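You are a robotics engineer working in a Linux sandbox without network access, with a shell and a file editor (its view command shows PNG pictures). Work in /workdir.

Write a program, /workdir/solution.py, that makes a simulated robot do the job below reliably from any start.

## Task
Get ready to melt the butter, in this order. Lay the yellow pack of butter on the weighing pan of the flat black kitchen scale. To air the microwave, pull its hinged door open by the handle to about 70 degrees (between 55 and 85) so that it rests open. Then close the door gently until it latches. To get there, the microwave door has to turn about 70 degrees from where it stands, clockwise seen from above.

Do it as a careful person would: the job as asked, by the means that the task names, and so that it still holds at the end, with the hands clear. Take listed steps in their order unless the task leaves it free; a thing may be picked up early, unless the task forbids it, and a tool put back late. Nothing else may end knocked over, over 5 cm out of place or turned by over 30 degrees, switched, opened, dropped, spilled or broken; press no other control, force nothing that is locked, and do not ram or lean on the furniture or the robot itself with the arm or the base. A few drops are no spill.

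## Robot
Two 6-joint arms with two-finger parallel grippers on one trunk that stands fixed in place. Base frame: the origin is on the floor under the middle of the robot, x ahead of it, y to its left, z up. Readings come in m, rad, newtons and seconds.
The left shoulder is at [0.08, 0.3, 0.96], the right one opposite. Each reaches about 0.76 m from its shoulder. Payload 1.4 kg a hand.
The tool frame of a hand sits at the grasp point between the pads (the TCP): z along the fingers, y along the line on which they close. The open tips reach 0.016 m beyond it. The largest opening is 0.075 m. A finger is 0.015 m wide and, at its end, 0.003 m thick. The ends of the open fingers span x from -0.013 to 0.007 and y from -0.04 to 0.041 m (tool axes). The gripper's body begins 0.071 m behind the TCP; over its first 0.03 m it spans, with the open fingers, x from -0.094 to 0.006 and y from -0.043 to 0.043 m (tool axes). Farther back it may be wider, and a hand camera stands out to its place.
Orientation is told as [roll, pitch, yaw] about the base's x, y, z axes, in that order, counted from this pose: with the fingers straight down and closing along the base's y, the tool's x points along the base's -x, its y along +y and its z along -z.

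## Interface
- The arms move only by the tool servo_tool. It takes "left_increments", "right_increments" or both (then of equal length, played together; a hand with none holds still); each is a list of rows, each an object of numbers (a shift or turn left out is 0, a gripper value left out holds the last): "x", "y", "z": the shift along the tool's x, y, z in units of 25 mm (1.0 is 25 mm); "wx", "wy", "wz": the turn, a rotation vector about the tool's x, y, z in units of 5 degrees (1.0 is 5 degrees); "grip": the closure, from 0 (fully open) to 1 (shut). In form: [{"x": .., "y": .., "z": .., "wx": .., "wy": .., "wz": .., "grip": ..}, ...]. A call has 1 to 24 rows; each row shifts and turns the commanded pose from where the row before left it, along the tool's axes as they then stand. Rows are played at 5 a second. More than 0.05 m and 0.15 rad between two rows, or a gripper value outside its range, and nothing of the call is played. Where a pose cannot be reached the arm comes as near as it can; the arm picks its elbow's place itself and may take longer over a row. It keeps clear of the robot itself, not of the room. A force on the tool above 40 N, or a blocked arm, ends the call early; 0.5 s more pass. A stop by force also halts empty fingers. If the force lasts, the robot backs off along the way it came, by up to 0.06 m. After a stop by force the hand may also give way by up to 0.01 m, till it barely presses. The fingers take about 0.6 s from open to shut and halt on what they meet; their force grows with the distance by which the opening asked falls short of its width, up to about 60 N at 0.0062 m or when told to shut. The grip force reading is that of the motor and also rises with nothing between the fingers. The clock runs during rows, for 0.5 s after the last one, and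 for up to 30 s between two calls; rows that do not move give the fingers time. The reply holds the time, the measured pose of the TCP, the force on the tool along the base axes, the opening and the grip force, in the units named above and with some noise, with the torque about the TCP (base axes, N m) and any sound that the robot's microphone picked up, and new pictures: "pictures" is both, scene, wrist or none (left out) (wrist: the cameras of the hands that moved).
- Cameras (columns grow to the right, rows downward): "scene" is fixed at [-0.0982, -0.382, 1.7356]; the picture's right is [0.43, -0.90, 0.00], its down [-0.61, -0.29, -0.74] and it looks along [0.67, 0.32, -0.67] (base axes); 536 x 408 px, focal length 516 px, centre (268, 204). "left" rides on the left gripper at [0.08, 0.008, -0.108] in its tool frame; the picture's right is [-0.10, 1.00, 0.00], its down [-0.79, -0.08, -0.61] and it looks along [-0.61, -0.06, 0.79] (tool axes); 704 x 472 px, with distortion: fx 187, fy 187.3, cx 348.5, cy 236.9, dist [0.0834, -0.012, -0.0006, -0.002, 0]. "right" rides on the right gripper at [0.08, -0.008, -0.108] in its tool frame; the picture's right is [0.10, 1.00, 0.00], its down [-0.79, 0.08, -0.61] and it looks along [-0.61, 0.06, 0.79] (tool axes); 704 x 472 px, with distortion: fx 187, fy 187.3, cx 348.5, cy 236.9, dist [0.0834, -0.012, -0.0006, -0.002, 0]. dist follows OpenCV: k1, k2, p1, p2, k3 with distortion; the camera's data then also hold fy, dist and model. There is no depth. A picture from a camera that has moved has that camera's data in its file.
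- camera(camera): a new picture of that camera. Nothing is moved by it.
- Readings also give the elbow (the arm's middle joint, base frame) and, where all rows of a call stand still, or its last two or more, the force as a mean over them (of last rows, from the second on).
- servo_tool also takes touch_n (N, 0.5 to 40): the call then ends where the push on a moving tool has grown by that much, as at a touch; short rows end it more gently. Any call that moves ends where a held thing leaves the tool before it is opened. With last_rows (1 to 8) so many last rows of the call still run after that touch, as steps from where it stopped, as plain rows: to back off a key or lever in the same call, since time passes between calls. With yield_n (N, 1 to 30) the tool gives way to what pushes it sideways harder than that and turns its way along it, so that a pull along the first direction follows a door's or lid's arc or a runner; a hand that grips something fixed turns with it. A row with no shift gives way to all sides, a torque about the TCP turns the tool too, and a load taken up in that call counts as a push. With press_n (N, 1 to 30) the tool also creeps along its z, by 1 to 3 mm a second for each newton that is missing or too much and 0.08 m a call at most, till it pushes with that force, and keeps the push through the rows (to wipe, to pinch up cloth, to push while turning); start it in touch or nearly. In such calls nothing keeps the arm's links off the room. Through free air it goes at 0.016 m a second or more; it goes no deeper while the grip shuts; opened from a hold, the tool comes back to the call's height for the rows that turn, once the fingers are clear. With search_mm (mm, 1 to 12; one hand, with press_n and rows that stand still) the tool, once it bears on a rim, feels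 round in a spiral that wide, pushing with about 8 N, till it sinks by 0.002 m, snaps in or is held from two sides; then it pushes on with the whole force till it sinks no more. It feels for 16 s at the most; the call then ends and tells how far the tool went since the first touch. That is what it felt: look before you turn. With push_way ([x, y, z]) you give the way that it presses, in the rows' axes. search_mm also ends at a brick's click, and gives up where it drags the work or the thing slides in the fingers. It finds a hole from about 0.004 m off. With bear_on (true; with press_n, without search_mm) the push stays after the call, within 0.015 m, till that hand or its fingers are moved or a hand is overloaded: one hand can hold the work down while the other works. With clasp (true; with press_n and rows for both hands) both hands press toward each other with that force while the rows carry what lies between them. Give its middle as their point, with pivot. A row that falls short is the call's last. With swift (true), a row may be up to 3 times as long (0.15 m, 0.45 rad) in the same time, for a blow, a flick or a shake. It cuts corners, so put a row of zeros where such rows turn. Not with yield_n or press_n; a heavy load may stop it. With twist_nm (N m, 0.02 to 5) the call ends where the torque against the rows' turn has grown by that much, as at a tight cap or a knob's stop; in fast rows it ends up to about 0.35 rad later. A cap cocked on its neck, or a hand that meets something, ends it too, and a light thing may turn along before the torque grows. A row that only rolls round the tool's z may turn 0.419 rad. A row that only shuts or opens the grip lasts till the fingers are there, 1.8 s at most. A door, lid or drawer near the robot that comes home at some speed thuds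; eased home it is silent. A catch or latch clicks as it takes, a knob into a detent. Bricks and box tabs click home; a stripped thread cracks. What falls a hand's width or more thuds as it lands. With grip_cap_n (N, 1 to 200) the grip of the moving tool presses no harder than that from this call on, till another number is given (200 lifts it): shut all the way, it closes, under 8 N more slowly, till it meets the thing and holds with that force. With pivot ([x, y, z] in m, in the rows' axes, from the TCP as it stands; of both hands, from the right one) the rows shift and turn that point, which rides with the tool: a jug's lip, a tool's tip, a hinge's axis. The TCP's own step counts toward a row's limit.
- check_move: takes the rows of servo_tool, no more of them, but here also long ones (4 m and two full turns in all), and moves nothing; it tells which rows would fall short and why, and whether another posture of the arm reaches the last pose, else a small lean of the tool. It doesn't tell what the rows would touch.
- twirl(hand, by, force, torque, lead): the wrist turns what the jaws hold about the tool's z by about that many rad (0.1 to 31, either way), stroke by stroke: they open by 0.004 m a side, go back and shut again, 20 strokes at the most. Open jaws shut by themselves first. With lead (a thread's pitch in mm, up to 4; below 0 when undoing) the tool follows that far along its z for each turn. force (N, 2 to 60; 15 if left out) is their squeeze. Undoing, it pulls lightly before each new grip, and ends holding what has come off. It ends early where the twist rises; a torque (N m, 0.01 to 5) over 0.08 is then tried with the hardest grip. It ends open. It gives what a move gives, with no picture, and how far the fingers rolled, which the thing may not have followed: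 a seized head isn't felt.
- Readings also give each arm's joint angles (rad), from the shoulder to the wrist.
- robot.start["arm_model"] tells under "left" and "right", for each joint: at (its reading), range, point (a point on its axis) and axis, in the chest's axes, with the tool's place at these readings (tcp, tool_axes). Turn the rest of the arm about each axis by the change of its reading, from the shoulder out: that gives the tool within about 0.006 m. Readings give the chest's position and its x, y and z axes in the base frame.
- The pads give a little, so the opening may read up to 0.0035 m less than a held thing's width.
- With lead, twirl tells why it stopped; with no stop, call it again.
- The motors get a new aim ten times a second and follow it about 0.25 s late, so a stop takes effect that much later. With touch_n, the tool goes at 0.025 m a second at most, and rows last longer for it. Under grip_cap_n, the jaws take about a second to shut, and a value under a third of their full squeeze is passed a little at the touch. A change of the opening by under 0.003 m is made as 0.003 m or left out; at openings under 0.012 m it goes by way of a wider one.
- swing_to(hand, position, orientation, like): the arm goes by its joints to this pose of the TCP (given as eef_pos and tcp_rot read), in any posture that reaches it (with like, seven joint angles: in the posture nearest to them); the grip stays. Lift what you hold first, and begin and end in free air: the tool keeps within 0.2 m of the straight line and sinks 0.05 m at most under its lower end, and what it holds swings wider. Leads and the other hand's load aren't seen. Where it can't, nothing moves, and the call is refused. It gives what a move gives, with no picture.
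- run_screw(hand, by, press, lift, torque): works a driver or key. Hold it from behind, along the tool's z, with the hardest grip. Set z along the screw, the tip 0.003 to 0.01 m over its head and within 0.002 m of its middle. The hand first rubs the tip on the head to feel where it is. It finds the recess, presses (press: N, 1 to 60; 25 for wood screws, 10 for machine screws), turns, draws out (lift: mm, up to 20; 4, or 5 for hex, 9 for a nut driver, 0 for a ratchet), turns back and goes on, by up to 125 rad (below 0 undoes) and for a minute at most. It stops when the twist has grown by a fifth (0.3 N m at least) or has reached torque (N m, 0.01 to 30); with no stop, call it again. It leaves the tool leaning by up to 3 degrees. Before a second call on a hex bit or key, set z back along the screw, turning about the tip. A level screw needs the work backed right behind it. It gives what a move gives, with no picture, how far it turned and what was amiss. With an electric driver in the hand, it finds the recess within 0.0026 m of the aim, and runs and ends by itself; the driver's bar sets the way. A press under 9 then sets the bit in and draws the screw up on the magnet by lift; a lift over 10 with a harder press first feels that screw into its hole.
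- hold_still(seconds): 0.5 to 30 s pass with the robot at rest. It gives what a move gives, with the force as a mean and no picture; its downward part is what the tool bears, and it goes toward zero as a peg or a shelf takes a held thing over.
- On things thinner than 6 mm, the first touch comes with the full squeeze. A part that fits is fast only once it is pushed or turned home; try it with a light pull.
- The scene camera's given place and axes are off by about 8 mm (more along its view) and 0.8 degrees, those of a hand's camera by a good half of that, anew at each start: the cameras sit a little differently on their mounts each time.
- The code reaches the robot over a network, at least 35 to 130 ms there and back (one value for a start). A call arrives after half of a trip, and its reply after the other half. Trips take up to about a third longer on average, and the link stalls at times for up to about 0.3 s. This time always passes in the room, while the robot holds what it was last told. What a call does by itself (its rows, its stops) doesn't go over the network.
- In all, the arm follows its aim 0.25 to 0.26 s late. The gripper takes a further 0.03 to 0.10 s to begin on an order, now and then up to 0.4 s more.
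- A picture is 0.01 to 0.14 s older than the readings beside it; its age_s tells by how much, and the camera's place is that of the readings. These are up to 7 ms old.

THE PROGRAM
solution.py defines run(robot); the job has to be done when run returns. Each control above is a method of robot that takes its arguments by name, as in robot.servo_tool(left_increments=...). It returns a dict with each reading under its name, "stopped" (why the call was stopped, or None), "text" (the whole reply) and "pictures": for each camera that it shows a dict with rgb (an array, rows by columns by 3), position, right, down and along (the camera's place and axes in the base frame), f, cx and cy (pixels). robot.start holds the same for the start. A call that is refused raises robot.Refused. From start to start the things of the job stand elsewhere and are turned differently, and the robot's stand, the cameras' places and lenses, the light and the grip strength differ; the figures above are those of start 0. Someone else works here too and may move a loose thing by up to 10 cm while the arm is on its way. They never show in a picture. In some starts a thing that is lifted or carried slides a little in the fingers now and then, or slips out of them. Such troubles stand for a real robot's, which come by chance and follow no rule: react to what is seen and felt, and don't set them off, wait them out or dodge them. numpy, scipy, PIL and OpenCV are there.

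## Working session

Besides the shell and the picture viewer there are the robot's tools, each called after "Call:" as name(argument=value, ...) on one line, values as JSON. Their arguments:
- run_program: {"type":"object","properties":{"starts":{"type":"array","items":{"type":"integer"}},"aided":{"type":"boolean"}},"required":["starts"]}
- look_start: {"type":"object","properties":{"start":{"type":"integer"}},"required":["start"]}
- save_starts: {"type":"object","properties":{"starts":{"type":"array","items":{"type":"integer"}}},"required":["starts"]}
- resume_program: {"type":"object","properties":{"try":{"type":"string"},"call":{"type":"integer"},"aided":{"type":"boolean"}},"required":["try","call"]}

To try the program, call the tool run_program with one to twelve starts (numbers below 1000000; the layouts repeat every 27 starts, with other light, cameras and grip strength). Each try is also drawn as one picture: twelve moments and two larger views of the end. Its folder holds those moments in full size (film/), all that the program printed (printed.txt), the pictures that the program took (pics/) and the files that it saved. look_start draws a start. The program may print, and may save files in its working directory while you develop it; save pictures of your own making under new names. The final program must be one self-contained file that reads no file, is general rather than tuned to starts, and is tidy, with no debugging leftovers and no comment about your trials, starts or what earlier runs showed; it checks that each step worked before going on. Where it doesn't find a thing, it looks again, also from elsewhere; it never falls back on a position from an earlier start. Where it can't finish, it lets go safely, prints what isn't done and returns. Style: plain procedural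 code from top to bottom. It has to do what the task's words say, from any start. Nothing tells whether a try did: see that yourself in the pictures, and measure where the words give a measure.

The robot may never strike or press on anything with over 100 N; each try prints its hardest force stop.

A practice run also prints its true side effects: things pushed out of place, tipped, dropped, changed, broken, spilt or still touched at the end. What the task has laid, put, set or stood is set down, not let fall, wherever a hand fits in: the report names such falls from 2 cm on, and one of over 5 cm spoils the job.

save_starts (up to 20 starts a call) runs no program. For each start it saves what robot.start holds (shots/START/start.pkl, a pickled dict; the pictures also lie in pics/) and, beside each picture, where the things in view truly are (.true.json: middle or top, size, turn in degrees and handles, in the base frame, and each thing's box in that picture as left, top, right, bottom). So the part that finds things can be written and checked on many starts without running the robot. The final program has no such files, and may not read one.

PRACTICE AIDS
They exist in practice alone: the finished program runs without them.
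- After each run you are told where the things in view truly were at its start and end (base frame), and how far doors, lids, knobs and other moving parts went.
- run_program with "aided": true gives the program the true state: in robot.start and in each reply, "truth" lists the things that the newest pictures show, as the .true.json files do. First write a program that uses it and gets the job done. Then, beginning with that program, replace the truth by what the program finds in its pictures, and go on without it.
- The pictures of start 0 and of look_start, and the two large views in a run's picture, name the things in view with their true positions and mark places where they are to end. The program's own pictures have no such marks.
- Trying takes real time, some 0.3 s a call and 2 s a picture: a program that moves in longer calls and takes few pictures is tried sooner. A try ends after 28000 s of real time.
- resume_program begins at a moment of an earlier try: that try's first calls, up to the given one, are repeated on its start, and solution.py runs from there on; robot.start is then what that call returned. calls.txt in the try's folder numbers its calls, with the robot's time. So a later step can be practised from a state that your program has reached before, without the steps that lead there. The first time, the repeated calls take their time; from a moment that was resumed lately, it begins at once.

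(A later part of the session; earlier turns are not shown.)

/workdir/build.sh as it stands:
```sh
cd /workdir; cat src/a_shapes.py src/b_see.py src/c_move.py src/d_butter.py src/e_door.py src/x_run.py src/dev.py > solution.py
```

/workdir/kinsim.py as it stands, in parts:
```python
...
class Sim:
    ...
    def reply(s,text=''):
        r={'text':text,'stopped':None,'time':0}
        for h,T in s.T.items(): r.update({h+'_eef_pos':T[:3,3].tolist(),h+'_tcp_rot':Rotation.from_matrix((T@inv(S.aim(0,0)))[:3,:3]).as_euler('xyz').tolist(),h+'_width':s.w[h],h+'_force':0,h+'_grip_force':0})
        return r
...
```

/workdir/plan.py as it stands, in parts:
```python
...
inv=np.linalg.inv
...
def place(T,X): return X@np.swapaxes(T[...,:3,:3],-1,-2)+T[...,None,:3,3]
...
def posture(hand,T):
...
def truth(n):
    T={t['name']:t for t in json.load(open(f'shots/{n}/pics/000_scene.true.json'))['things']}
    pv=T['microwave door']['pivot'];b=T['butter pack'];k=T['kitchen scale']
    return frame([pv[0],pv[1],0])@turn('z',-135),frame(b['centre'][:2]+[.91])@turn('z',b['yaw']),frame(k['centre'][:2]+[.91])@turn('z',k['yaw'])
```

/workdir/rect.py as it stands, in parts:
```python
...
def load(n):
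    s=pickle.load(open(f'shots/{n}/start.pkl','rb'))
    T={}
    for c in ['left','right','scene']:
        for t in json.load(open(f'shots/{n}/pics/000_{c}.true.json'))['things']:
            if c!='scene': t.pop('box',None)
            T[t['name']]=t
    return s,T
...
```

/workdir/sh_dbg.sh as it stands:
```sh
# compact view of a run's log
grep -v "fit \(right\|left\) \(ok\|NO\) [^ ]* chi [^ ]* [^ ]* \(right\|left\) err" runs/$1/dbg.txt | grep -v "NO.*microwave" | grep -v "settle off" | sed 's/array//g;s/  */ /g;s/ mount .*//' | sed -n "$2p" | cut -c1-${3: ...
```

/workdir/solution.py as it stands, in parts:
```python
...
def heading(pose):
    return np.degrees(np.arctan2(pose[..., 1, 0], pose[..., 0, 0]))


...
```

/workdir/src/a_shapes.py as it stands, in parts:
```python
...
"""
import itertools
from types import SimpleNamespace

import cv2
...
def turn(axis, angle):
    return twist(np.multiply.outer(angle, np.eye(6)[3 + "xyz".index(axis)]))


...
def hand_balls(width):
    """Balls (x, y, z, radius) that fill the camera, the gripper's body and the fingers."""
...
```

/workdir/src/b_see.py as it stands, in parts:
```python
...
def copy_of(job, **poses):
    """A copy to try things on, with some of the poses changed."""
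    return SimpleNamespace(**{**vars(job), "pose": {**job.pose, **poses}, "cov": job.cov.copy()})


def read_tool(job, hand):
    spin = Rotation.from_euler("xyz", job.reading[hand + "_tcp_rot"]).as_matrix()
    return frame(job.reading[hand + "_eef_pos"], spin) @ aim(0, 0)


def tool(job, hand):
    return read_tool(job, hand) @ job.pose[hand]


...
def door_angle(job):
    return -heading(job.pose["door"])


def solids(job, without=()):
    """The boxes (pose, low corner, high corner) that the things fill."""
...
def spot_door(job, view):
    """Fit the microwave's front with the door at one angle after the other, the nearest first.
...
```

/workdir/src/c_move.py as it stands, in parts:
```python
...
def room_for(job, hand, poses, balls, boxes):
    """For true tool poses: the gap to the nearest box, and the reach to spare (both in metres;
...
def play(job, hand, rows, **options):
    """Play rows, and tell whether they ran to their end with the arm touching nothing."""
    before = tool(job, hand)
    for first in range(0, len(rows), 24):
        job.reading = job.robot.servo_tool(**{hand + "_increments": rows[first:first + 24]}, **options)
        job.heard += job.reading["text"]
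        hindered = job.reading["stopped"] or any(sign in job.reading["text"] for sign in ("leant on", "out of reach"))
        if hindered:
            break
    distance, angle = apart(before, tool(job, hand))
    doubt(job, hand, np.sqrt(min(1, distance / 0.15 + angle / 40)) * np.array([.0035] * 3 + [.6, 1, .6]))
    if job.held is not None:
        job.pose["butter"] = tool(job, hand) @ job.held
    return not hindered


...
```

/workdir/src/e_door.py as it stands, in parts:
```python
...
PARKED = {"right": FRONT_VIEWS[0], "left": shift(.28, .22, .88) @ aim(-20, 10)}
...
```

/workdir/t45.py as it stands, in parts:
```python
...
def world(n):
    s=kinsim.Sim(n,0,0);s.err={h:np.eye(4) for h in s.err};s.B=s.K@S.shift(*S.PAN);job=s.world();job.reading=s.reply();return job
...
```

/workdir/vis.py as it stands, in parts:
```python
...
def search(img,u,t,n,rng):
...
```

```bash
cat /tmp/bash_jobs.1000/3f882733d73f/stdout; head -3 /tmp/k1.txt; nproc; uptime
```

```text
0 Done th 66 tr 30/26 sr 12/26 tl 15/97 sl 10/100	Done th 66 tr 30/26 sr 12/26 tl 15/85 sl 10/85
1 Done th 62 tr 44/22 sr 12/22 tl -23/70 sl 10/91	Done th 62 tr 44/22 sr 12/22 tl -23/71 sl 10/77
2 Done th 66 tr 50/26 sr 13/26 tl 13/93 sl 10/101	Done th 66 tr 50/26 sr 13/26 tl 13/84 sl 10/84
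3 Done th 70 tr 39/23 sr 6/23 tl 15/80 sl 12/59	Done th 70 tr 40/23 sr 7/23 tl 16/79 sl 13/62
4 Done th 66 tr 43/24 sr 11/24 tl 11/93 sl 10/97	Done th 66 tr 43/24 sr 11/24 tl 11/78 sl 10/78
5 Done th 66 tr 47/20 sr 12/20 tl 15/97 sl 10/101	Done th 66 tr 47/20 sr 12/20 tl 15/77 sl 10/77
6 Done th 66 tr 34/20 sr 11/23 tl 13/88 sl 10/88	Done th 66 tr 34/20 sr 11/23 tl 14/65 sl 10/65
7 Done th 66 tr 44/23 sr 13/23 tl 13/83 sl 10/45	Done th 66 tr 44/23 sr 13/23 tl 8/96 sl 7/45
8 Done th 62 tr 41/23 sr 14/23 tl 8/56 sl 8/56	Done th 62 tr 41/23 sr 14/23 tl 8/76 sl 9/70
9 Done th 62 tr 42/28 sr 13/28 tl 7/92 sl 10/58	Done th 62 tr 42/28 sr 13/28 tl 8/72 sl 10/62
10 Done th 70 tr 39/42 sr 6/30 tl 12/82 sl 9/60	Done th 70 tr 46/42 sr 7/30 tl 10/83 sl 9/66
11 Done th 68 tr 16/38 sr 7/4 tl 42/83 sl 10/12	Done th 68 tr 22/39 sr 7/7 tl 22/81 sl 10/10
12 Done th 70 tr 50/24 sr 13/24 tl 5/84 sl 9/87	Done th 70 tr 50/24 sr 13/24 tl 5/57 sl 9/57
13 Done th 62 tr 41/28 sr 12/28 tl 9/86 sl 5/86	Done th 62 tr 41/28 sr 12/28 tl 10/66 sl 5/66
14 Done th 70 tr 41/16 sr 11/24 tl 4/84 sl 9/91	Done th 70 tr 41/16 sr 11/24 tl 3/66 sl 9/66
15 Done th 62 tr 53/21 sr 11/21 tl 9/95 sl 10/95	Done th 62 tr 53/21 sr 11/21 tl 10/78 sl 10/78
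16 Done th 70 tr 44/34 sr 12/20 tl 4/82 sl 5/46	Done th 70 tr 44/34 sr 12/20 tl 4/83 sl 6/50
17 Done th 66 tr 22/23 sr 12/23 tl 15/98 sl 10/92	Done th 66 tr 22/23 sr 12/23 tl 15/80 sl 10/80
18 Done th 62 tr 42/27 sr 11/27 tl -18/38 sl 8/61	Done th 62 tr 42/27 sr 11/27 tl -17/59 sl 9/69
19 Done th 66 tr 47/19 sr 11/26 tl 15/95 sl 10/95	Done th 66 tr 47/19 sr 11/26 tl 15/72 sl 10/72
20 Done th 62 tr 53/29 sr 11/29 tl -12/59 sl 10/72	Done th 62 tr 53/29 sr 11/29 tl -13/61 sl 10/51
21 Done th 66 tr 28/22 sr 11/22 tl 12/84 sl 8/80	Done th 66 tr 28/22 sr 11/22 tl 12/69 sl 8/57
22 Done th 68 tr 16/49 sr 7/3 tl 39/83 sl 12/18	Done th 68 tr 22/48 sr 7/7 tl 19/82 sl 12/15
23 Done th 66 tr 47/24 sr 13/24 tl 11/95 sl 10/57	Done th 66 tr 47/24 sr 13/24 tl 11/81 sl 10/57
24 Done th 70 tr 39/36 sr 6/33 tl 15/79 sl 13/55	Done th 70 tr 39/36 sr 6/33 tl 16/79 sl 13/57
25 Done th 66 tr 38/18 sr 13/23 tl 11/91 sl 5/52	Done th 66 tr 38/18 sr 13/23 tl 11/88 sl 6/56
26 Done th 62 tr 45/23 sr 12/23 tl -16/39 sl 10/93	Done th 62 tr 45/23 sr 12/23 tl -17/38 sl 10/87
0 Done th 66 calls 66 find_mr 32/21 travelr 30/26 take_br 8/99 carry 15/103 set_bur 18/104 swing_r 12/26 travell 15/85 swing_l 10/85 58s
1 Done th 62 calls 66 find_mr 71/21 travelr 44/22 take_br 11/56 carry 19/73 set_bur 11/66 swing_r 12/22 travell -23/71 swing_l 10/77 73s
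2 Done th 66 calls 66 find_mr 42/21 travelr 50/26 take_br 13/42 carry 15/59 set_bur 11/124 swing_r 13/26 travell 13/84 swing_l 10/84 63s
2
 22:16:35 up  4:24,  0 users,  load average: 2.67, 3.45, 2.87
```

```bash
cd /workdir && grep -l "leant" runs/01[45]*/dbg.txt; grep -h -B3 -A2 "leant" runs/01[45]*/dbg.txt | grep -v " fit " | cut -c1-200; cat > t46.py <<'E'
import sys,numpy as np,solution as S,kinsim
for n in map(int,sys.argv[1:]):
    s=kinsim.Sim(n,100+n,0);job=s.world();job.reading=s.reply();T=S.tool(job,'left')
    names=['CASE','PANEL','DIAL','KEYS','SLAB','P1','P2','HANDLE','WORKTOP','OVEN','WALL','SHELF','CUP']
    for nm,P in(('start',T),('parked',S.PARKED['left'])):
        print(n,nm,[(k,round(1000*float(S.room_for(job,'left',P[None],S.hand_balls(.075),[b])[0][0]))) for k,b in zip(names,S.solids(job)) if S.room_for(job,'left',P[None],S.hand_balls(.075),[b])[0][0]<.03],T[:3,3].round(3))
E
OMP_NUM_THREADS=1 python3 t46.py 1 18 20 26 8 9
```

```text
runs/015_start74/dbg.txt
   butter grip (array([0., 0., 0.]), array([0.   , 0.   , 0.029]), 40.0, 1.4704920497250655, 0.0)
  #6 t20.1 right 9rows [ 0.4919 -0.2649  1.013 ] F [-6.5, -2.2, -2.7] w 0.075 0.1  the left forearm leant on something, up to 4 N
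1 start [('SHELF', -25)] [0.491 0.192 0.771]
1 parked [] [0.491 0.192 0.771]
18 start [('SHELF', -22)] [0.485 0.199 0.767]
18 parked [] [0.485 0.199 0.767]
20 start [('SHELF', -18)] [0.481 0.187 0.767]
20 parked [] [0.481 0.187 0.767]
26 start [('SHELF', -20)] [0.481 0.196 0.752]
26 parked [] [0.481 0.196 0.752]
8 start [('SHELF', 1)] [0.289 0.244 0.86 ]
8 parked [] [0.289 0.244 0.86 ]
9 start [('SHELF', -1)] [0.297 0.25  0.872]
9 parked [] [0.297 0.25  0.872]
```

```bash
cd /workdir && ls runs/015_start74/ runs/015_start74/film | head -30; python3 - <<'E'
import pickle,numpy as np
log=pickle.load(open('runs/015_start74/log.pkl','rb'))
last=None
for i,(k,kw,r) in enumerate(log):
    if 'left_eef_pos' in r and (i<10 or 'left_increments' in kw and last is None):
        print(i,r['left_eef_pos'],r['left_elbow'],r['left_force'],r['left_joint angles'],'LEANT' if 'leant' in r.get('text','') else '')
        if 'left_increments' in kw and 'pictures' not in kw: break
E
```

```text
runs/015_start74/:
calls.txt
dbg.txt
film
film.png
log.pkl
pics
printed.txt
solution.py

runs/015_start74/film:
00_0s.png
01_28s.png
02_40s.png
03_61s.png
04_73s.png
05_94s.png
06_108s.png
07_133s.png
08_157s.png
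09_189s.png
10_212s.png
11_241s.png
0 [0.4777, 0.1984, 0.7658] [0.2989, 0.2469, 1.099] [-1.0, 0.6, -0.5] [0.218, 1.016, 0.0, 1.178, 0.972, 1.576, 0.222] 
1 [0.4776, 0.1983, 0.7658] [0.2981, 0.247, 1.099] [-1.0, 0.0, 0.5] [0.218, 1.016, 0.0, 1.178, 0.972, 1.578, 0.222] 
2 [0.4776, 0.1983, 0.7658] [0.2981, 0.247, 1.099] [-0.8, -1.0, -0.3] [0.218, 1.016, 0.0, 1.178, 0.972, 1.576, 0.222] 
3 [0.4776, 0.1983, 0.7658] [0.2981, 0.247, 1.099] [-0.9, 0.3, 0.3] [0.218, 1.016, 0.0, 1.178, 0.972, 1.576, 0.222] 
4 [0.4776, 0.1983, 0.7658] [0.2981, 0.247, 1.099] [-0.4, 0.1, -0.1] [0.218, 1.016, 0.0, 1.178, 0.972, 1.576, 0.222] 
5 [0.4776, 0.1983, 0.7658] [0.2981, 0.247, 1.099] [0.0, -0.2, 0.6] [0.218, 1.016, 0.0, 1.178, 0.972, 1.576, 0.222] 
6 [0.4776, 0.1983, 0.7658] [0.2981, 0.247, 1.099] [0.2, 0.5, 0.2] [0.218, 1.016, 0.0, 1.178, 0.972, 1.576, 0.222] LEANT
7 [0.4776, 0.1983, 0.7658] [0.2981, 0.247, 1.099] [0.2, 0.3, 0.3] [0.218, 1.016, 0.0, 1.178, 0.972, 1.576, 0.222] 
8 [0.4777, 0.1983, 0.7658] [0.2981, 0.247, 1.099] [-0.1, 0.5, 0.7] [0.218, 1.016, 0.0, 1.178, 0.972, 1.576, 0.222] 
9 [0.4777, 0.1983, 0.7658] [0.2981, 0.247, 1.099] [0.6, 0.6, -0.3] [0.218, 1.016, 0.0, 1.178, 0.972, 1.576, 0.222] 
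30 [0.4777, 0.1983, 0.7658] [0.2981, 0.247, 1.099] [0.0, -0.4, -0.3] [0.218, 1.016, 0.0, 1.178, 0.972, 1.576, 0.222] 
49 [0.4786, -0.0691, 0.9909] [0.1422, 0.206, 1.2029] [4.6, -4.0, -0.1] [0.855, 0.407, 0.0, 1.934, -0.583, 2.073, 0.168] 
```

View /workdir/runs/015_start74/film/01_28s.png

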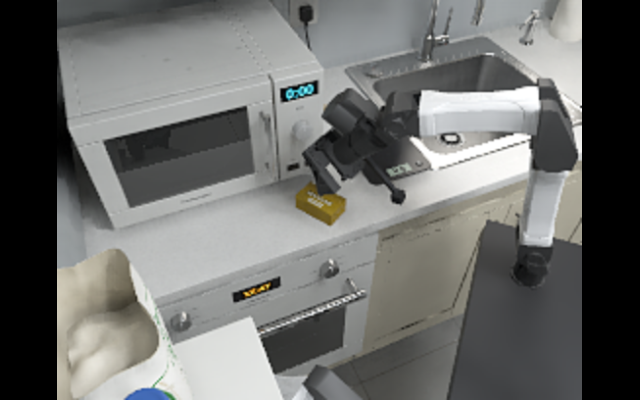

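```bash
cd /workdir && sh sh_dbg.sh 015_start74 '1,22' 190; python3 - <<'E'
import pickle,numpy as np
log=pickle.load(open('runs/015_start74/log.pkl','rb'))
for i in (4,5,6,7,8): print(i,log[i][2]['right_joint angles'],log[i][2]['right_elbow'])
import solution as S
from plan import truth
M=truth(20)[0];print(M[:2,3],S.heading(M)); print(S.place(np.linalg.inv(M),[(0.2981, 0.247, 1.099),(0.4776, 0.1983, 0.7658)]))
E
```

```text
 #1 t1.1 right 2rows [ 0.1963 -0.5162 0.997 ] F [-1.8, 1.5, -2.4] w 0.075 0.1 
 #2 t4.9 right 16rows [ 0.3697 -0.2996 1.1432] F [2.1, -2.2, 2.6] w 0.075 0.1 
 #3 fit right ok 132/132 chi 4 1.4s microwave [ 0.9216 -0.0622 0.0002] -137.2 door -0.0 right err [ 2.2 -0.7 0.9] [ 1.9 0.4 -4.1]
 #4 t9.6 right 9rows [ 0.381 -0.3288 1.0921] F [-5.2, 0.4, -6.4] w 0.075 0.0 
 settled True 0.005 [ 0.3 0.7 -0.4 0.1 -0.6 0.3]
 #5 fit right ok 86/87 chi 1 0.8s microwave [ 0.9127 -0.0491 0.0004] -135.7 door -0.0 right err [ 1.4 -0.4 -0.8] [ 0.3 0.3 -4.4]
 #5 fit right ok 62/67 chi 1 1.0s scale [ 0.453 -0.5088 0.9106] -135.3 
 #5 fit right ok 88/88 chi 6 1.3s butter [ 0.5294 -0.273 0.9086] 166.1 tilt 0 
 butter grip (([0., 0., 0.]), ([0. , 0. , 0.029]), 40.0, 1.4704920497250655, 0.0)
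 #6 t20.1 right 9rows [ 0.4919 -0.2649 1.013 ] F [-6.5, -2.2, -2.7] w 0.075 0.1 the left forearm leant on something, up to 4 N
 #7 fit right ok 48/54 chi 1 1.7s microwave [ 0.9092 -0.0424 0.0005] -135.0 door -0.0 right err [ 1.2 -2.8 -0.4] [-0.3 0.4 -5. ]
 #7 fit right ok 80/86 chi 0 1.2s butter [ 0.5304 -0.2738 0.9087] 165.8 tilt 0 
 butter grip (([0., 0., 0.]), ([0. , 0. , 0.029]), 40.0, 1.4669396662807834, 0.0)
 #8 t28.4 right 3rows [ 0.4983 -0.2637 1.017 ] F [0.5, 0.0, 2.2] w 0.075 0.1 
 settled True 0.005 [-4.9 -0.4 0.5 -0.1 -0.6 0.4]
 #9 fit right ok 56/65 chi 0 2.7s microwave [ 0.9095 -0.0422 0.0004] -135.0 door -0.0 right err [ 0.8 -2.3 0.1] [-0.1 0.5 -4.9]
 #9 fit right ok 80/86 chi 0 1.0s butter [ 0.5303 -0.2738 0.9087] 165.8 tilt 0 
 #10 t32.3 right 5rows [ 0.5133 -0.2644 0.9807] F [0.3, 1.1, 1.0] w 0.075 0.0 
 #11 t33.1 right 1rows [ 0.5125 -0.2673 0.9756] F [0.3, 0.6, 1.3] w 0.075 0.0 
 settled True 0.004 [ 0.7 -0.3 0.5 0.2 -0.1 0. ]
 #12 fit right ok 36/40 chi 1 2.1s microwave [ 0.9098 -0.0428 0.0004] -135.1 door -0.0 right err [ 0.8 0.1 -0. ] [-0.1 0.5 -5. ]
 #12 fit right ok 71/75 chi 0 1.2s butter [ 0.5308 -0.2738 0.9091] 165.6 tilt 0 
4 [-0.136, -0.058, 0.0, 1.473, 1.192, 1.471, -0.04] [0.0652, -0.3009, 1.224]
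5 [-0.138, -0.056, 0.0, 1.471, 1.192, 1.471, -0.04] [0.0652, -0.3009, 1.224]
6 [0.138, 0.185, 0.0, 1.59, 0.717, 1.817, 0.379] [0.1281, -0.2909, 1.2189]
7 [0.138, 0.185, 0.0, 1.59, 0.719, 1.817, 0.379] [0.1281, -0.2909, 1.2189]
8 [0.141, 0.185, 0.0, 1.59, 0.689, 1.824, 0.391] [0.128, -0.2901, 1.2191]
[ 0.909 -0.042] -135.0
[[ 0.2276 -0.6363  1.099 ]
 [ 0.1351 -0.475   0.7658]]
```

```bash
cd /workdir && python3 - <<'E'
p='src/c_move.py';s=open(p).read()
s=s.replace('''        hindered = job.reading["stopped"] or any(sign in job.reading["text"] for sign in ("leant on", "out of reach"))
''','''        hindered = job.reading["stopped"] or re.search(hand + ".* (leant on|out of reach)", job.reading["text"])
''');open(p,'w').write(s)
p='src/a_shapes.py';s=open(p).read()
s=s.replace("import itertools\n","import itertools\nimport re\n");open(p,'w').write(s)
E
sh build.sh; OMP_NUM_THREADS=1 python3 kinsim.py 2 0 22 | cut -c1-200
cat > t47.py <<'E'
"""spot_door on all captured door looks, from the right prior and from priors that are off"""
import pickle,sys,numpy as np,solution as S
for r in sys.argv[1:]:
    o=[]
    for i,j,v,t in pickle.load(open('tmp/df_015_start%s.pkl'%r,'rb')):
        if t is None or abs(t)<5 or (r=='76' and i>127): continue
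        j.rng=np.random.default_rng(0);res=[]
        for d in ((0,-6,6) if v.name=='right' else (0,7)):
            k=S.copy_of(j,door=S.turn('z',-t-d));ok=S.spot_door(k,v);res.append('%+.0f'%(S.door_angle(k)-t) if ok else 'NO')
        o.append('%s%d:%s'%(v.name[0],t,','.join(res).replace('-0','0').replace('+0','0')))
    print(r,' '.join(o),flush=True)
E
export OMP_NUM_THREADS=1; (timeout 550 python3 t47.py 76 70 77 >/tmp/a.txt 2>&1 & timeout 550 python3 t47.py 79 74 54 >/tmp/b.txt 2>&1; wait); cat /tmp/a.txt /tmp/b.txt
```

```text
22 Done th 68 calls 66 find_mr 39/20 travelr 22/53 take_br 14/163 carry 22/19 set_bur 13/21 swing_r 7/6 travell 21/82 swing_l 12/17 18s
76 r26:0,0,0 l26:0,+1 l26:0,0 l68:0,0 l68:0,0 l68:0,0 l68:0,+4 l27:0,+1 r27:0,0,0 r27:-1,-1,0 r30:0,0,0 r30:0,0,0 r30:-1,-1,+6
70 r27:0,0,0 l27:0,0 l27:0,0 l67:0,0 l67:0,0 l67:0,0 l67:0,+6 l26:0,+1 r26:0,0,0 r26:0,0,0
77 r26:0,0,0 l26:0,0 l26:0,0 l65:0,0 l65:0,0 l65:0,0 l65:0,0 l27:0,+1 r27:0,0,0 r27:0,0,0
79 r26:0,0,0 l26:0,0 l26:0,0 l64:0,0 l64:0,0 l64:0,0 l64:0,0 l27:0,0 r27:0,0,0 r27:0,-1,0
74 r26:0,0,0 l26:0,0 l26:0,0 l62:0,0 l62:0,0 l62:0,-1 l62:0,0 l27:0,0 r27:0,0,0 r27:0,0,0
54 r25:0,0,0 l25:0,+1 l25:0,0 l65:0,0 l65:0,0 l65:0,0 l65:0,+7 l27:0,0 r27:0,0,0 r27:0,0,0
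```

Call:
run_program(starts=[103,119,130,146], aided=true)

```text
start 103: the program ran to its end; ended at 242 s after 104 calls; force stops 0; side effects: none; picture: runs/016_start103/film.png
truly, at the start (base frame, m): butter pack middle [0.568, -0.231, 0.93], turned -161.0 degrees; kitchen scale pan top [0.694, -0.412, 0.928], turned -135.0 degrees; microwave door middle [0.963, -0.078, 1.061], turned to 0.0 degrees (shut 0.0, open 100.0); kitchen scale tare button middle [0.582, -0.377, 0.929], slid to -0.0 (shut 0.0, open 0.002); kitchen scale middle [0.682, -0.399, 0.919], turned -135.0 degrees; oven temperature dial middle [0.647, -0.081, 0.816], turned to -0.0 degrees (shut 0.0, open 260.0)
truly, at the end (base frame, m): butter pack middle [0.702, -0.407, 0.948], turned -177.0 degrees; kitchen scale pan top [0.694, -0.412, 0.928], turned -135.0 degrees; microwave door middle [0.963, -0.078, 1.061], turned to -0.0 degrees (shut 0.0, open 100.0); kitchen scale tare button middle [0.582, -0.377, 0.929], slid to -0.0 (shut 0.0, open 0.002); kitchen scale middle [0.682, -0.399, 0.919], turned -135.0 degrees; microwave time dial middle [0.772, -0.233, 1.067], turned to -0.0 degrees (shut 0.0, open 330.0); microwave start button middle [0.763, -0.255, 0.959], slid to -0.0 (shut 0.0, open 0.002)
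truly, parts that move: microwave door turns from 0 (shut) to 100 (open) degrees: 0 at the start, 0 to 67 on the way, -0 at the end; kitchen scale tare button slides from 0 (shut) to 2 (open) mm: -0 at the start, -0 to -0 on the way, -0 at the end; oven temperature dial turns from 0 (shut) to 260 (open) degrees: -0 at the start, -0 to -0 on the way, -0 at the end; microwave time dial turns from 0 (shut) to 330 (open) degrees: -0 at the start, -0 to -0 on the way, -0 at the end; microwave start button slides from 0 (shut) to 2 (open) mm: -0 at the start, -0 to -0 on the way, -0 at the end; microwave stop button slides from 0 (shut) to 2 (open) mm: -0 at the start, -0 to -0 on the way, -0 at the end; oven mode dial turns from 0 (shut) to 270 (open) degrees: 0 at the start, 0 to 0 on the way, 0 at the end; microwave turntable turns from 0 (shut) to 90 (open) degrees: 0 at the start, 0 to 0 on the way, 0 at the end
Done: the butter is on the scale, and the microwave is aired and latched.

start 119: the program ran to its end; ended at 262 s after 113 calls; force stops 0; side effects: none; picture: runs/016_start119/film.png
truly, at the start (base frame, m): butter pack middle [0.544, -0.25, 0.93], turned -143.0 degrees; kitchen scale pan top [0.634, -0.421, 0.928], turned -135.0 degrees; microwave door middle [0.963, -0.078, 1.061], turned to 0.0 degrees (shut 0.0, open 100.0); kitchen scale tare button middle [0.521, -0.387, 0.929], slid to -0.0 (shut 0.0, open 0.002); kitchen scale middle [0.621, -0.409, 0.919], turned -135.0 degrees; oven temperature dial middle [0.647, -0.081, 0.816], turned to -0.0 degrees (shut 0.0, open 260.0)
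truly, at the end (base frame, m): butter pack middle [0.637, -0.424, 0.948], turned -163.0 degrees; kitchen scale pan top [0.634, -0.421, 0.928], turned -135.0 degrees; microwave door middle [0.963, -0.078, 1.061], turned to -0.0 degrees (shut 0.0, open 100.0); kitchen scale tare button middle [0.521, -0.387, 0.929], slid to -0.0 (shut 0.0, open 0.002); kitchen scale middle [0.621, -0.409, 0.919], turned -135.0 degrees; microwave time dial middle [0.772, -0.233, 1.067], turned to -0.0 degrees (shut 0.0, open 330.0); microwave start button middle [0.763, -0.255, 0.959], slid to -0.0 (shut 0.0, open 0.002); microwave stop button middle [0.794, -0.224, 0.959], slid to -0.0 (shut 0.0, open 0.002); oven temperature dial middle [0.647, -0.081, 0.816], turned to -0.0 degrees (shut 0.0, open 260.0)
truly, parts that move: microwave door turns from 0 (shut) to 100 (open) degrees: 0 at the start, 0 to 69.7 on the way, -0 at the end; kitchen scale tare button slides from 0 (shut) to 2 (open) mm: -0 at the start, -0 to -0 on the way, -0 at the end; oven temperature dial turns from 0 (shut) to 260 (open) degrees: -0 at the start, -0 to -0 on the way, -0 at the end; microwave time dial turns from 0 (shut) to 330 (open) degrees: -0 at the start, -0 to -0 on the way, -0 at the end; microwave start button slides from 0 (shut) to 2 (open) mm: -0 at the start, -0 to -0 on the way, -0 at the end; microwave stop button slides from 0 (shut) to 2 (open) mm: -0 at the start, -0 to -0 on the way, -0 at the end; tap spout turns from 0 (shut) to 60 (open) degrees: 0 at the start, 0 to 0 on the way, 0 at the end; microwave turntable turns from 0 (shut) to 90 (open) degrees: 0 at the start, 0 to 0 on the way, 0 at the end
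Done: the butter is on the scale, and the microwave is aired and latched.

start 130: the program ran to its end; ended at 237 s after 105 calls; force stops 0; side effects: none; picture: runs/016_start130/film.png
truly, at the start (base frame, m): butter pack middle [0.568, -0.231, 0.93], turned -161.0 degrees; kitchen scale pan top [0.694, -0.412, 0.928], turned -135.0 degrees; microwave door middle [0.963, -0.078, 1.061], turned to 0.0 degrees (shut 0.0, open 100.0); kitchen scale tare button middle [0.582, -0.377, 0.929], slid to -0.0 (shut 0.0, open 0.002); kitchen scale middle [0.682, -0.399, 0.919], turned -135.0 degrees; oven temperature dial middle [0.647, -0.081, 0.816], turned to -0.0 degrees (shut 0.0, open 260.0)
truly, at the end (base frame, m): butter pack middle [0.688, -0.416, 0.948], turned -165.0 degrees; kitchen scale pan top [0.694, -0.412, 0.928], turned -135.0 degrees; microwave door middle [0.963, -0.078, 1.061], turned to 0.0 degrees (shut 0.0, open 100.0); kitchen scale tare button middle [0.582, -0.377, 0.929], slid to -0.0 (shut 0.0, open 0.002); kitchen scale middle [0.682, -0.399, 0.919], turned -135.0 degrees; microwave time dial middle [0.772, -0.233, 1.067], turned to -0.0 degrees (shut 0.0, open 330.0); microwave start button middle [0.763, -0.255, 0.959], slid to -0.0 (shut 0.0, open 0.002); microwave stop button middle [0.794, -0.224, 0.959], slid to -0.0 (shut 0.0, open 0.002)
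truly, parts that move: microwave door turns from 0 (shut) to 100 (open) degrees: 0 at the start, 0 to 67.6 on the way, 0 at the end; kitchen scale tare button slides from 0 (shut) to 2 (open) mm: -0 at the start, -0 to -0 on the way, -0 at the end; oven temperature dial turns from 0 (shut) to 260 (open) degrees: -0 at the start, -0 to -0 on the way, -0 at the end; microwave time dial turns from 0 (shut) to 330 (open) degrees: -0 at the start, -0 to -0 on the way, -0 at the end; microwave start button slides from 0 (shut) to 2 (open) mm: -0 at the start, -0 to -0 on the way, -0 at the end; microwave stop button slides from 0 (shut) to 2 (open) mm: -0 at the start, -0 to -0 on the way, -0 at the end; microwave turntable turns from 0 (shut) to 90 (open) degrees: 0 at the start, 0 to 0 on the way, 0 at the end; tap spout turns from 0 (shut) to 60 (open) degrees: 0 at the start, 0 to 0 on the way, 0 at the end
Done: the butter is on the scale, and the microwave is aired and latched.

start 146: the program ran to its end; ended at 274 s after 123 calls; force stops 0; side effects: none; picture: runs/016_start146/film.png
truly, at the start (base frame, m): butter pack middle [0.544, -0.25, 0.93], turned -143.0 degrees; kitchen scale pan top [0.634, -0.421, 0.928], turned -135.0 degrees; microwave door middle [0.963, -0.078, 1.061], turned to 0.0 degrees (shut 0.0, open 100.0); kitchen scale tare button middle [0.521, -0.387, 0.929], slid to -0.0 (shut 0.0, open 0.002); kitchen scale middle [0.621, -0.409, 0.919], turned -135.0 degrees; oven temperature dial middle [0.647, -0.081, 0.816], turned to -0.0 degrees (shut 0.0, open 260.0)
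truly, at the end (base frame, m): butter pack middle [0.633, -0.425, 0.948], turned -167.0 degrees; kitchen scale pan top [0.634, -0.421, 0.928], turned -135.0 degrees; microwave door middle [0.963, -0.078, 1.061], turned to -0.0 degrees (shut 0.0, open 100.0); kitchen scale tare button middle [0.521, -0.387, 0.929], slid to -0.0 (shut 0.0, open 0.002); kitchen scale middle [0.621, -0.409, 0.919], turned -135.0 degrees; microwave time dial middle [0.772, -0.233, 1.067], turned to -0.0 degrees (shut 0.0, open 330.0); microwave start button middle [0.763, -0.255, 0.959], slid to -0.0 (shut 0.0, open 0.002); microwave stop button middle [0.794, -0.224, 0.959], slid to -0.0 (shut 0.0, open 0.002)
truly, parts that move: microwave door turns from 0 (shut) to 100 (open) degrees: 0 at the start, 0 to 69.5 on the way, -0 at the end; kitchen scale tare button slides from 0 (shut) to 2 (open) mm: -0 at the start, -0 to -0 on the way, -0 at the end; oven temperature dial turns from 0 (shut) to 260 (open) degrees: -0 at the start, -0 to -0 on the way, -0 at the end; microwave time dial turns from 0 (shut) to 330 (open) degrees: -0 at the start, -0 to -0 on the way, -0 at the end; microwave start button slides from 0 (shut) to 2 (open) mm: -0 at the start, -0 to -0 on the way, -0 at the end; microwave stop button slides from 0 (shut) to 2 (open) mm: -0 at the start, -0 to -0 on the way, -0 at the end; tap spout turns from 0 (shut) to 60 (open) degrees: 0 at the start, 0 to 0 on the way, 0 at the end; microwave turntable turns from 0 (shut) to 90 (open) degrees: 0 at the start, 0 to 0 on the way, 0 at the end
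Done: the butter is on the scale, and the microwave is aired and latched.
```

```bash
cd /workdir && cat > t48.py <<'E'
import pickle,numpy as np,glob,types,sys,solution as S
from plan import truth
for f in sorted(glob.glob('runs/%s*/log.pkl'%sys.argv[1])):
    n=int(f.split('start')[1].split('/')[0]);M=truth(n%27)[0]
    log=pickle.load(open(f,'rb'));o=[]
    for i,(k,kw,r) in enumerate(log):
        if k=='servo_tool' and 'right_increments' in kw:
            T=S.read_tool(types.SimpleNamespace(reading=r),'right');sp=1000*S.posture('right',T[None])[0][0]
            held=.008<r['right_width']<.014
            if held or sp<4 or 'out of' in r['text'] or r['stopped']:
                o.append('%d:%s%.0f%s%s%s'%(i,'G' if held else '',sp,' click' if 'click' in r['text'] else '',' OUT' if 'out of reach' in r['text'] else '',' STOP' if r['stopped'] else '')+('(w%.1f)'%(r['right_width']*1000) if held and r['right_width']<.011 else ''))
    print(n,' '.join(o))
E
python3 t48.py 016; grep -h "bar grip right" runs/016*/dbg.txt | cut -c1-60;  grep -n "settled False" runs/016*/dbg.txt
```

```text
103 25:20 OUT 37:4 38:G4 39:G26 40:G20 41:G20 93:G18 94:G14 95:G2 click 96:G1 97:1
119 40:G7 41:G29 42:G23 43:G23 104:G22 105:G16 106:G5 click 107:G5
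130 36:4 40:G5 41:G26 42:G19 43:G20 96:G16 97:G13 98:G3 click 99:G2 100:2
146 18:G105 STOP(w8.2) 59:G10 60:G32 61:G26 62:G26 114:G22 115:G19 116:G7 click 117:G7
   bar grip right ([52.0, 12.0, 1.065, 0.008], 27, array([1.
   bar grip right ([52.0, 12.0, 1.065, 0.008], 0, array([0.0
   bar grip right ([52.0, 12.0, 1.065, 0.008], 27, array([0.
   bar grip right ([52.0, 12.0, 1.065, 0.008], 0, array([0. 
   bar grip right ([52.0, 12.0, 1.065, 0.008], 27, array([2.
   bar grip right ([52.0, 12.0, 1.065, 0.008], 0, array([0.2
   bar grip right ([52.0, 12.0, 1.065, 0.008], 27, array([0.
   bar grip right ([52.0, 12.0, 1.065, 0.008], 0, array([0. 
```

```bash
cd /workdir && sh sh_dbg.sh 016_start146 '8,75' 210 | grep -v "microwave \[" | cut -c1-230
```

```text
 #5 fit right ok 88/88 chi 3 1.8s butter [ 0.5398 -0.257 0.9094] -143.6 tilt 0 
 butter grip (([-0., 0., 0.]), ([0. , 0. , 0.029]), 45.0, 1.5125000000000002, 0.0)
 #6 t20.8 right 9rows [ 0.5039 -0.2744 1.0073] F [-4.5, 1.0, -2.5] w 0.0751 0.0 
 #7 t21.6 right 1rows [ 0.5107 -0.2715 1.0109] F [-7.8, 1.9, -2.6] w 0.0751 0.2 
 settled True 0.005 [-2.1 -0.8 -0.1 0. -0.6 -0.4]
 #8 fit right ok 74/79 chi 0 0.3s butter [ 0.5421 -0.256 0.9094] -143.6 tilt 0 
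 #9 t25.1 right 5rows [ 0.5315 -0.2584 0.98 ] F [0.3, -0.8, 1.0] w 0.0751 0.1 
 #10 t25.9 right 1rows [ 0.529 -0.2602 0.9729] F [0.7, -0.1, 0.8] w 0.0751 0.0 
 settled True 0.004 [ 0.4 0. 0.6 0.1 0.1 -0.1]
 #11 fit right ok 58/64 chi 0 0.3s butter [ 0.5419 -0.2556 0.9096] -143.7 tilt 0 
 #12 t29.7 right 5rows [ 0.5465 -0.2484 0.9392] F [0.7, -0.9, 2.9] w 0.0751 0.0 
 settled True 0.0025 [-0.9 -0.9 -0.8 0.1 0.2 0.2]
 #13 t31.5 right 3rows [ 0.5467 -0.2482 0.9385] F [2.3, -0.5, 3.0] w 0.0619 31.1 
 #14 t32.7 right 3rows [ 0.5425 -0.2483 0.9406] F [-3.5, 0.0, -3.3] w 0.0619 30.5 
 #15 t33.7 right 2rows [ 0.5396 -0.2489 0.943 ] F [-2.4, -0.3, -4.7] w 0.0619 30.8 
 #16 t34.7 right 2rows [ 0.5459 -0.249 0.9511] F [-3.7, -0.4, -5.1] w 0.0619 30.9 
 settled True 0.005 [ 3.1 -0.2 1.5 -0.2 1. 0.4]
 #17 fit right ok 43/43 chi 0 0.7s butter [ 0.5412 -0.2574 0.9231] -145.1 tilt 1 
 #18 t40.5 right 3rows [ 0.5407 -0.2572 0.9956] F [2.3, -0.2, 0.5] w 0.0082 0.0 stopped in row 3 (right hand): the held thing left the tool; the commanded pose is now the measured one stopped in row 3 (right ha
 #19 t42.7 right 3rows [ 0.5405 -0.258 0.9954] F [-0.2, 0.7, -0.7] w 0.0748 0.0 
 #20 t44.7 right 7rows [ 0.5057 -0.282 1.0579] F [0.1, 0.3, -2.6] w 0.0748 0.1 
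 #21 fit right ok 78/87 chi 2 0.4s butter [ 0.5374 -0.2584 0.9095] -143.5 tilt 0 
 butter grip (([-0., 0., 0.]), ([0. , 0. , 0.029]), 45.0, 1.5125000000000002, 0.0)
 #22 t52.9 right 3rows [ 0.5072 -0.2775 1.0236] F [-2.7, -0.5, 0.2] w 0.0748 0.0 
 #23 t53.9 right 2rows [ 0.5095 -0.2758 1.0105] F [-7.0, 0.8, -1.5] w 0.0748 0.1 
 settled True 0.005 [-0.8 -0.4 -0. 0.1 -0.1 -0.4]
 #24 fit right ok 72/79 chi 0 0.5s butter [ 0.5378 -0.2575 0.9096] -143.5 tilt 0 
 #25 t57.7 right 5rows [ 0.5261 -0.2625 0.9759] F [-1.1, -0.8, 2.4] w 0.0748 0.1 
 settled True 0.004 [-1. -1.1 -1.7 0.1 -0.3 -0.1]
 #26 fit right ok 59/66 chi 0 0.5s butter [ 0.5376 -0.2573 0.9099] -143.5 tilt 0 
 #27 t62.0 right 5rows [ 0.5432 -0.2482 0.9386] F [0.4, 0.2, 2.9] w 0.0748 0.0 
 settled True 0.0025 [-1.1 0.2 0.1 -0.3 -0.1 0. ]
 #28 t63.8 right 3rows [ 0.5434 -0.2482 0.9375] F [-3.2, -0.2, 0.1] w 0.0619 30.7 
 #29 t65.0 right 3rows [ 0.5367 -0.2487 0.9403] F [-6.0, 0.0, -3.2] w 0.0619 30.1 
 #30 t66.0 right 2rows [ 0.5381 -0.2492 0.9434] F [-4.5, -0.1, -4.2] w 0.0619 30.7 
 #31 t67.0 right 2rows [ 0.5422 -0.2495 0.9478] F [-1.3, 0.5, -4.5] w 0.0619 30.7 
 #32 t67.8 right 1rows [ 0.5434 -0.2485 0.9513] F [0.1, 0.0, -4.6] w 0.0619 30.5 
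 settled True 0.005 [ 1.7 -0.2 1.4 0.1 0.3 0.2]
 #33 fit right ok 42/43 chi 10 0.8s butter [ 0.5376 -0.2573 0.9211] -143.4 tilt 3 
 #34 t72.8 right 6rows [ 0.5518 -0.2433 0.9806] F [0.8, -1.4, -3.4] w 0.0619 30.6 
 settled True 0.005 [ 3.8 1.9 -0.3 -0.8 0.2 0.1]
 #35 fit right ok 42/42 chi 0 0.7s butter [ 0.5453 -0.2509 0.9472] -154.2 tilt 2 
 #36 t79.1 right 15rows [ 0.6387 -0.4189 1.0061] F [-15.6, 5.7, -9.7] w 0.0619 30.6 
 #37 t80.3 right 3rows [ 0.6387 -0.4237 0.9931] F [4.7, -1.9, 1.3] w 0.0619 30.6 
 #38 t81.1 right 1rows [ 0.6357 -0.4251 0.9827] F [7.3, -2.2, -0.3] w 0.0619 30.2 
 settled True 0.005 [ 3.1 -0.2 1.9 -0. 0.3 0.2]
 #39 fit right ok 38/44 chi 3 0.5s butter [ 0.6291 -0.4306 0.9428] -164.1 tilt 2 
 #39 fit right ok 43/44 chi 2 0.3s scale [ 0.6161 -0.4163 0.9109] -135.4 
 #40 t85.0 right 3rows [ 0.6339 -0.4258 0.9788] F [9.0, -3.6, -0.9] w 0.0619 30.4 
 #41 t86.0 right 2rows [ 0.6325 -0.4231 0.9906] F [9.6, -4.0, 0.5] w 0.0619 30.4 
 settled True 0.005 [ 3.2 -0.1 0.2 0.2 -0.1 0.1]
 #42 fit right ok 39/44 chi 0 1.2s butter [ 0.6266 -0.43 0.9501] -165.3 tilt 0 
 #42 fit right ok 41/43 chi 1 0.7s scale [ 0.6166 -0.4133 0.9111] -135.4 
 #43 t91.0 right 6rows [ 0.6338 -0.4233 0.971 ] F [6.2, -3.7, -1.4] w 0.0619 30.0 
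 #44 t91.7 right 1rows [ 0.6347 -0.424 0.9714] F [8.8, -1.4, 0.2] w 0.0619 30.4 
 #45 t92.5 right 1rows [ 0.6344 -0.4225 0.9704] F [-8.6, 2.5, -4.0] w 0.0619 30.4 
 #46 t93.9 right 3rows [ 0.6377 -0.4243 0.9744] F [1.7, -1.3, -1.4] w 0.0748 0.0 
 #47 t95.9 right 7rows [ 0.5952 -0.4313 1.0507] F [1.7, -0.4, -1.0] w 0.0748 0.1 
 #48 fit right ok 77/79 chi 1 0.8s butter [ 0.6282 -0.4317 0.9276] -167.4 tilt 0 
 #48 fit right ok 42/42 chi 0 0.7s scale [ 0.6154 -0.4145 0.9114] -135.8 
 bar grip right ([52.0, 12.0, 1.065, 0.008], 27, ([0.7816, 0. , 0. , 0. ]), 0.0, 0.0, 2.981600648389208)
```

View /workdir/runs/016_start146/film.png

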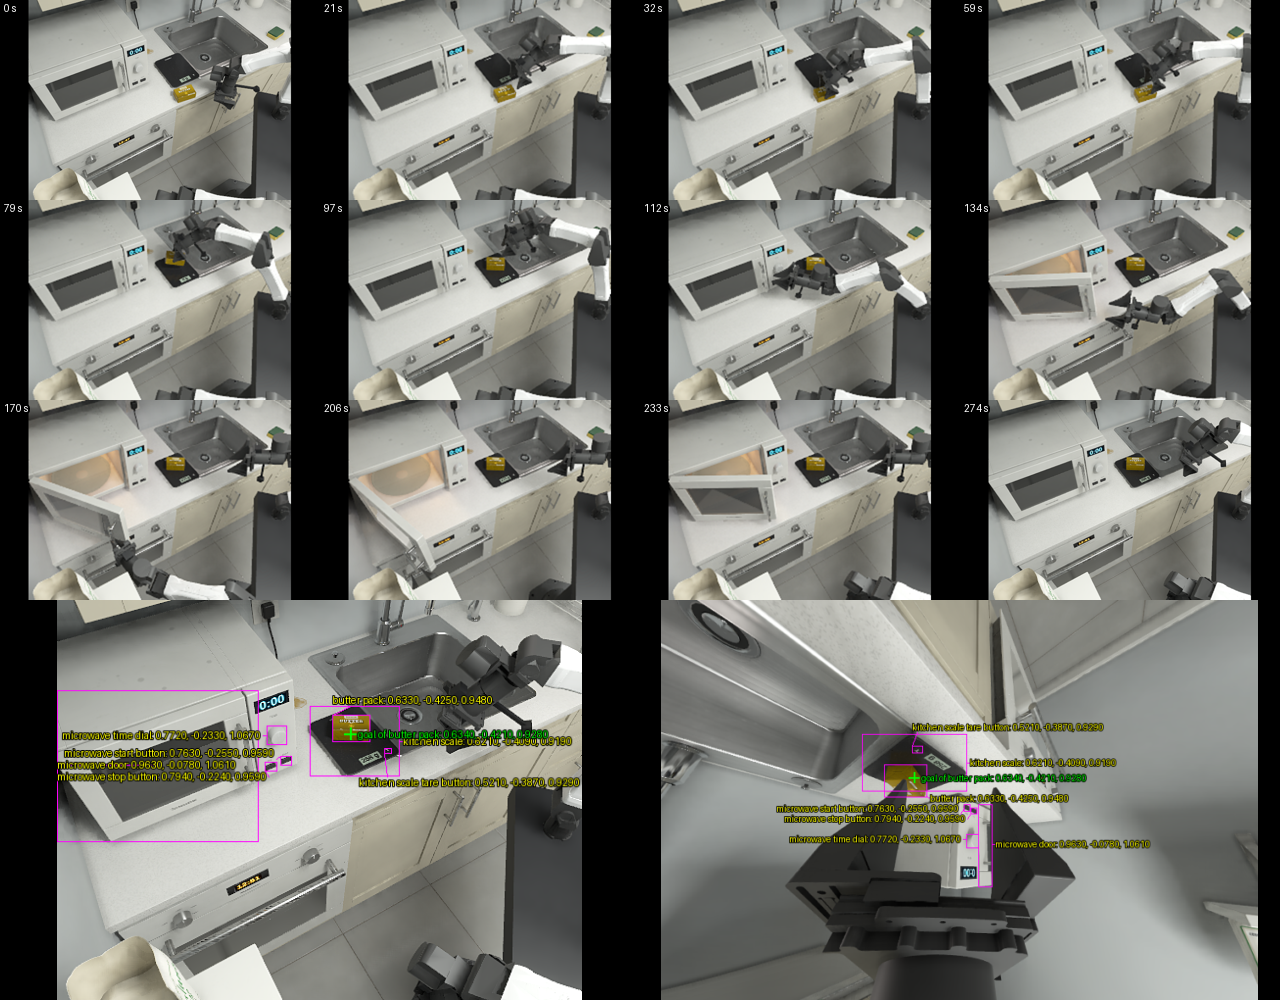

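```bash
cd /workdir && sh sh_dbg.sh 016_start103 '22,50' 260 | grep -v "microwave \["; echo; sh sh_dbg.sh 016_start119 '20,52' 130 | grep -v "microwave \["
```

```text
 #13 t31.8 right 3rows [ 0.5675 -0.231 0.9354] F [-1.9, -0.3, 0.8] w 0.0618 30.2 
 #14 t33.0 right 3rows [ 0.5651 -0.2315 0.9377] F [-1.2, -0.5, -3.7] w 0.0618 29.3 
 #15 t34.1 right 2rows [ 0.5627 -0.2317 0.9394] F [-0.5, -0.1, -4.2] w 0.0618 30.3 
 #16 t35.1 right 2rows [ 0.563 -0.2318 0.9461] F [-1.2, -1.0, -3.2] w 0.0618 30.0 
 #17 t36.0 right 1rows [ 0.5667 -0.2313 0.9501] F [2.0, -0.3, -3.0] w 0.0618 29.7 
 settled True 0.005 [ 1.5 -0. 0.1 -0. 0.4 0.2]
 #18 fit right ok 33/33 chi 0 0.7s butter [ 0.5707 -0.233 0.9256] -162.2 tilt 0 
 #19 t40.0 right 3rows [ 0.5754 -0.2451 0.9779] F [4.5, -0.5, -3.9] w 0.0618 30.5 
 settled True 0.005 [-0.9 2.1 -1.4 -0.3 -0.5 -0.5]
 #20 fit right ok 32/32 chi 0 0.6s butter [ 0.5796 -0.2481 0.9525] -171.1 tilt 1 
 #21 t46.2 right 15rows [ 0.6968 -0.4028 0.9958] F [-17.1, 4.6, -7.2] w 0.0619 30.8 
 #22 t47.4 right 3rows [ 0.6979 -0.4049 0.9819] F [0.0, 0.8, 0.2] w 0.0618 30.2 
 settled True 0.005 [-4.5 0.9 -1.6 -0.2 -0.1 -0. ]
 #23 fit right ok 37/37 chi 1 0.7s butter [ 0.7012 -0.4078 0.9503] -179.3 tilt 1 
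 #23 fit right ok 37/38 chi 2 0.5s scale [ 0.6847 -0.3976 0.9106] -134.4 
 #24 t52.4 right 6rows [ 0.7013 -0.406 0.9635] F [4.9, -1.0, 1.0] w 0.0618 30.2 
 #25 t54.3 right 3rows [ 0.701 -0.4046 0.9628] F [-0.8, 0.3, 0.0] w 0.0748 0.0 
 #26 t56.3 right 7rows [ 0.6625 -0.41 1.0333] F [1.5, -0.6, -0.3] w 0.0748 0.1 
 #27 fit right ok 64/69 chi 1 0.3s butter [ 0.705 -0.4072 0.9279] -176.7 tilt 0 
 #27 fit right ok 39/39 chi 1 0.3s scale [ 0.6841 -0.3981 0.911 ] -134.1 
 bar grip right ([52.0, 12.0, 1.065, 0.008], 27, ([1.8681, 0. , 0. , 0.0347]), 0.0, 0.0, 4.068090716393154)
 #29 t66.1 right 15rows [ 0.7085 -0.1669 1.0698] F [-8.7, -2.8, 0.8] w 0.0748 0.0 
 #30 t67.1 right 2rows [ 0.7155 -0.1649 1.059 ] F [-7.2, -2.2, 0.9] w 0.0748 0.1 
 settled True 0.005 [ 1.5 -0.8 0.1 -0.1 -0.3 0. ]

 #13 t30.8 right 1rows [ 0.5471 -0.248 0.9368] F [4.6, -0.5, 2.0] w 0.0749 0.1 
 settled True 0.0025 [ 0.2 -0.6 0.1 -0.1 -0.1 0.3]
 #14 t32.5 right 3rows [ 0.5468 -0.2473 0.9364] F [-1.6, -0.7, 1.0] w 0.0619 30.7 
 #15 t33.7 right 3rows [ 0.541 -0.2474 0.9389] F [-6.4, 0.1, -3.7] w 0.0619 29.7 
 #16 t34.7 right 2rows [ 0.5428 -0.248 0.9456] F [-1.4, 0.7, -3.4] w 0.0619 30.4 
 #17 t35.5 right 1rows [ 0.5473 -0.2486 0.9481] F [9.3, 0.5, -0.5] w 0.0619 30.6 
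 settled True 0.005 [ 3.2 -1.3 2.7 0.1 0.6 0.1]
 #18 fit right ok 41/41 chi 3 0.6s butter [ 0.5424 -0.2586 0.9198] -144.3 tilt 2 
 #19 t40.1 right 6rows [ 0.5493 -0.2429 0.9743] F [4.1, -0.1, -3.1] w 0.0619 31.1 
 #20 t41.1 right 2rows [ 0.5556 -0.2436 0.9851] F [8.8, -0.5, -1.2] w 0.0619 30.8 
 settled True 0.005 [-3.7 -0.8 -1.9 0.4 -0.7 -0.3]
 #21 fit right ok 41/41 chi 0 0.8s butter [ 0.5501 -0.2533 0.9549] -156.0 tilt 1 
 #22 t47.2 right 15rows [ 0.6367 -0.4197 0.9959] F [-10.9, 4.9, -6.3] w 0.0619 30.4 
 #23 t48.2 right 2rows [ 0.636 -0.4229 0.9891] F [2.1, -0.4, 0.9] w 0.0619 30.5 
 #24 t49.0 right 1rows [ 0.6355 -0.4231 0.9826] F [-0.6, 0.7, -0.8] w 0.0619 30.4 
 settled True 0.005 [ 0.1 0.1 0.3 -0.2 0. 0.2]
 #25 fit right ok 41/41 chi 0 0.6s butter [ 0.6281 -0.4313 0.9526] -165.5 tilt 0 
 #25 fit right ok 46/48 chi 1 0.3s scale [ 0.6154 -0.4166 0.9106] -135.5 
 #26 t53.5 right 7rows [ 0.6396 -0.4239 0.9584] F [3.3, -1.6, 2.3] w 0.0619 30.6 
 #27 t55.8 right 3rows [ 0.6395 -0.4234 0.9582] F [0.4, -0.2, 0.3] w 0.0749 0.1 
 #28 t57.8 right 7rows [ 0.6006 -0.4364 1.0232] F [-3.2, 0.8, -3.7] w 0.0749 0.1 
 #29 fit right ok 65/70 chi 0 0.7s butter [ 0.6325 -0.4332 0.928 ] -164.2 tilt 0 
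 #29 fit right ok 54/55 chi 1 0.5s scale [ 0.6142 -0.4186 0.9115] -136.3 
 bar grip right ([52.0, 12.0, 1.065, 0.008], 27, ([0.875, 0. , 0. , 0. ]), 0.0, 0.0, 3.074993365332596)
 #31 t68.4 right 17rows [ 0.7048 -0.1715 1.0812] F [-6.4, -1.4, -1.1] w 0.0749 0.0 
 #32 t69.4 right 2rows [ 0.7104 -0.1696 1.074 ] F [-10.4, -2.8, 0.2] w 0.0749 0.1 
 settled True 0.005 [-3.6 0.8 1.2 -0. -0.6 -0.3]
 #34 t73.7 right 3rows [ 0.7112 -0.1702 1.0736] F [-5.1, -1.1, 0.0] w 0.0338 0.0 
 #35 t75.5 right 6rows [ 0.7625 -0.1585 1.0676] F [-12.3, -3.0, 0.1] w 0.0338 0.1 
 #36 t76.2 right 1rows [ 0.7634 -0.1589 1.064 ] F [-6.6, -0.8, 1.0] w 0.0338 0.1 
 settled True 0.003 [-0.4 0.5 -0.3 -0.1 0. 0. ]
```

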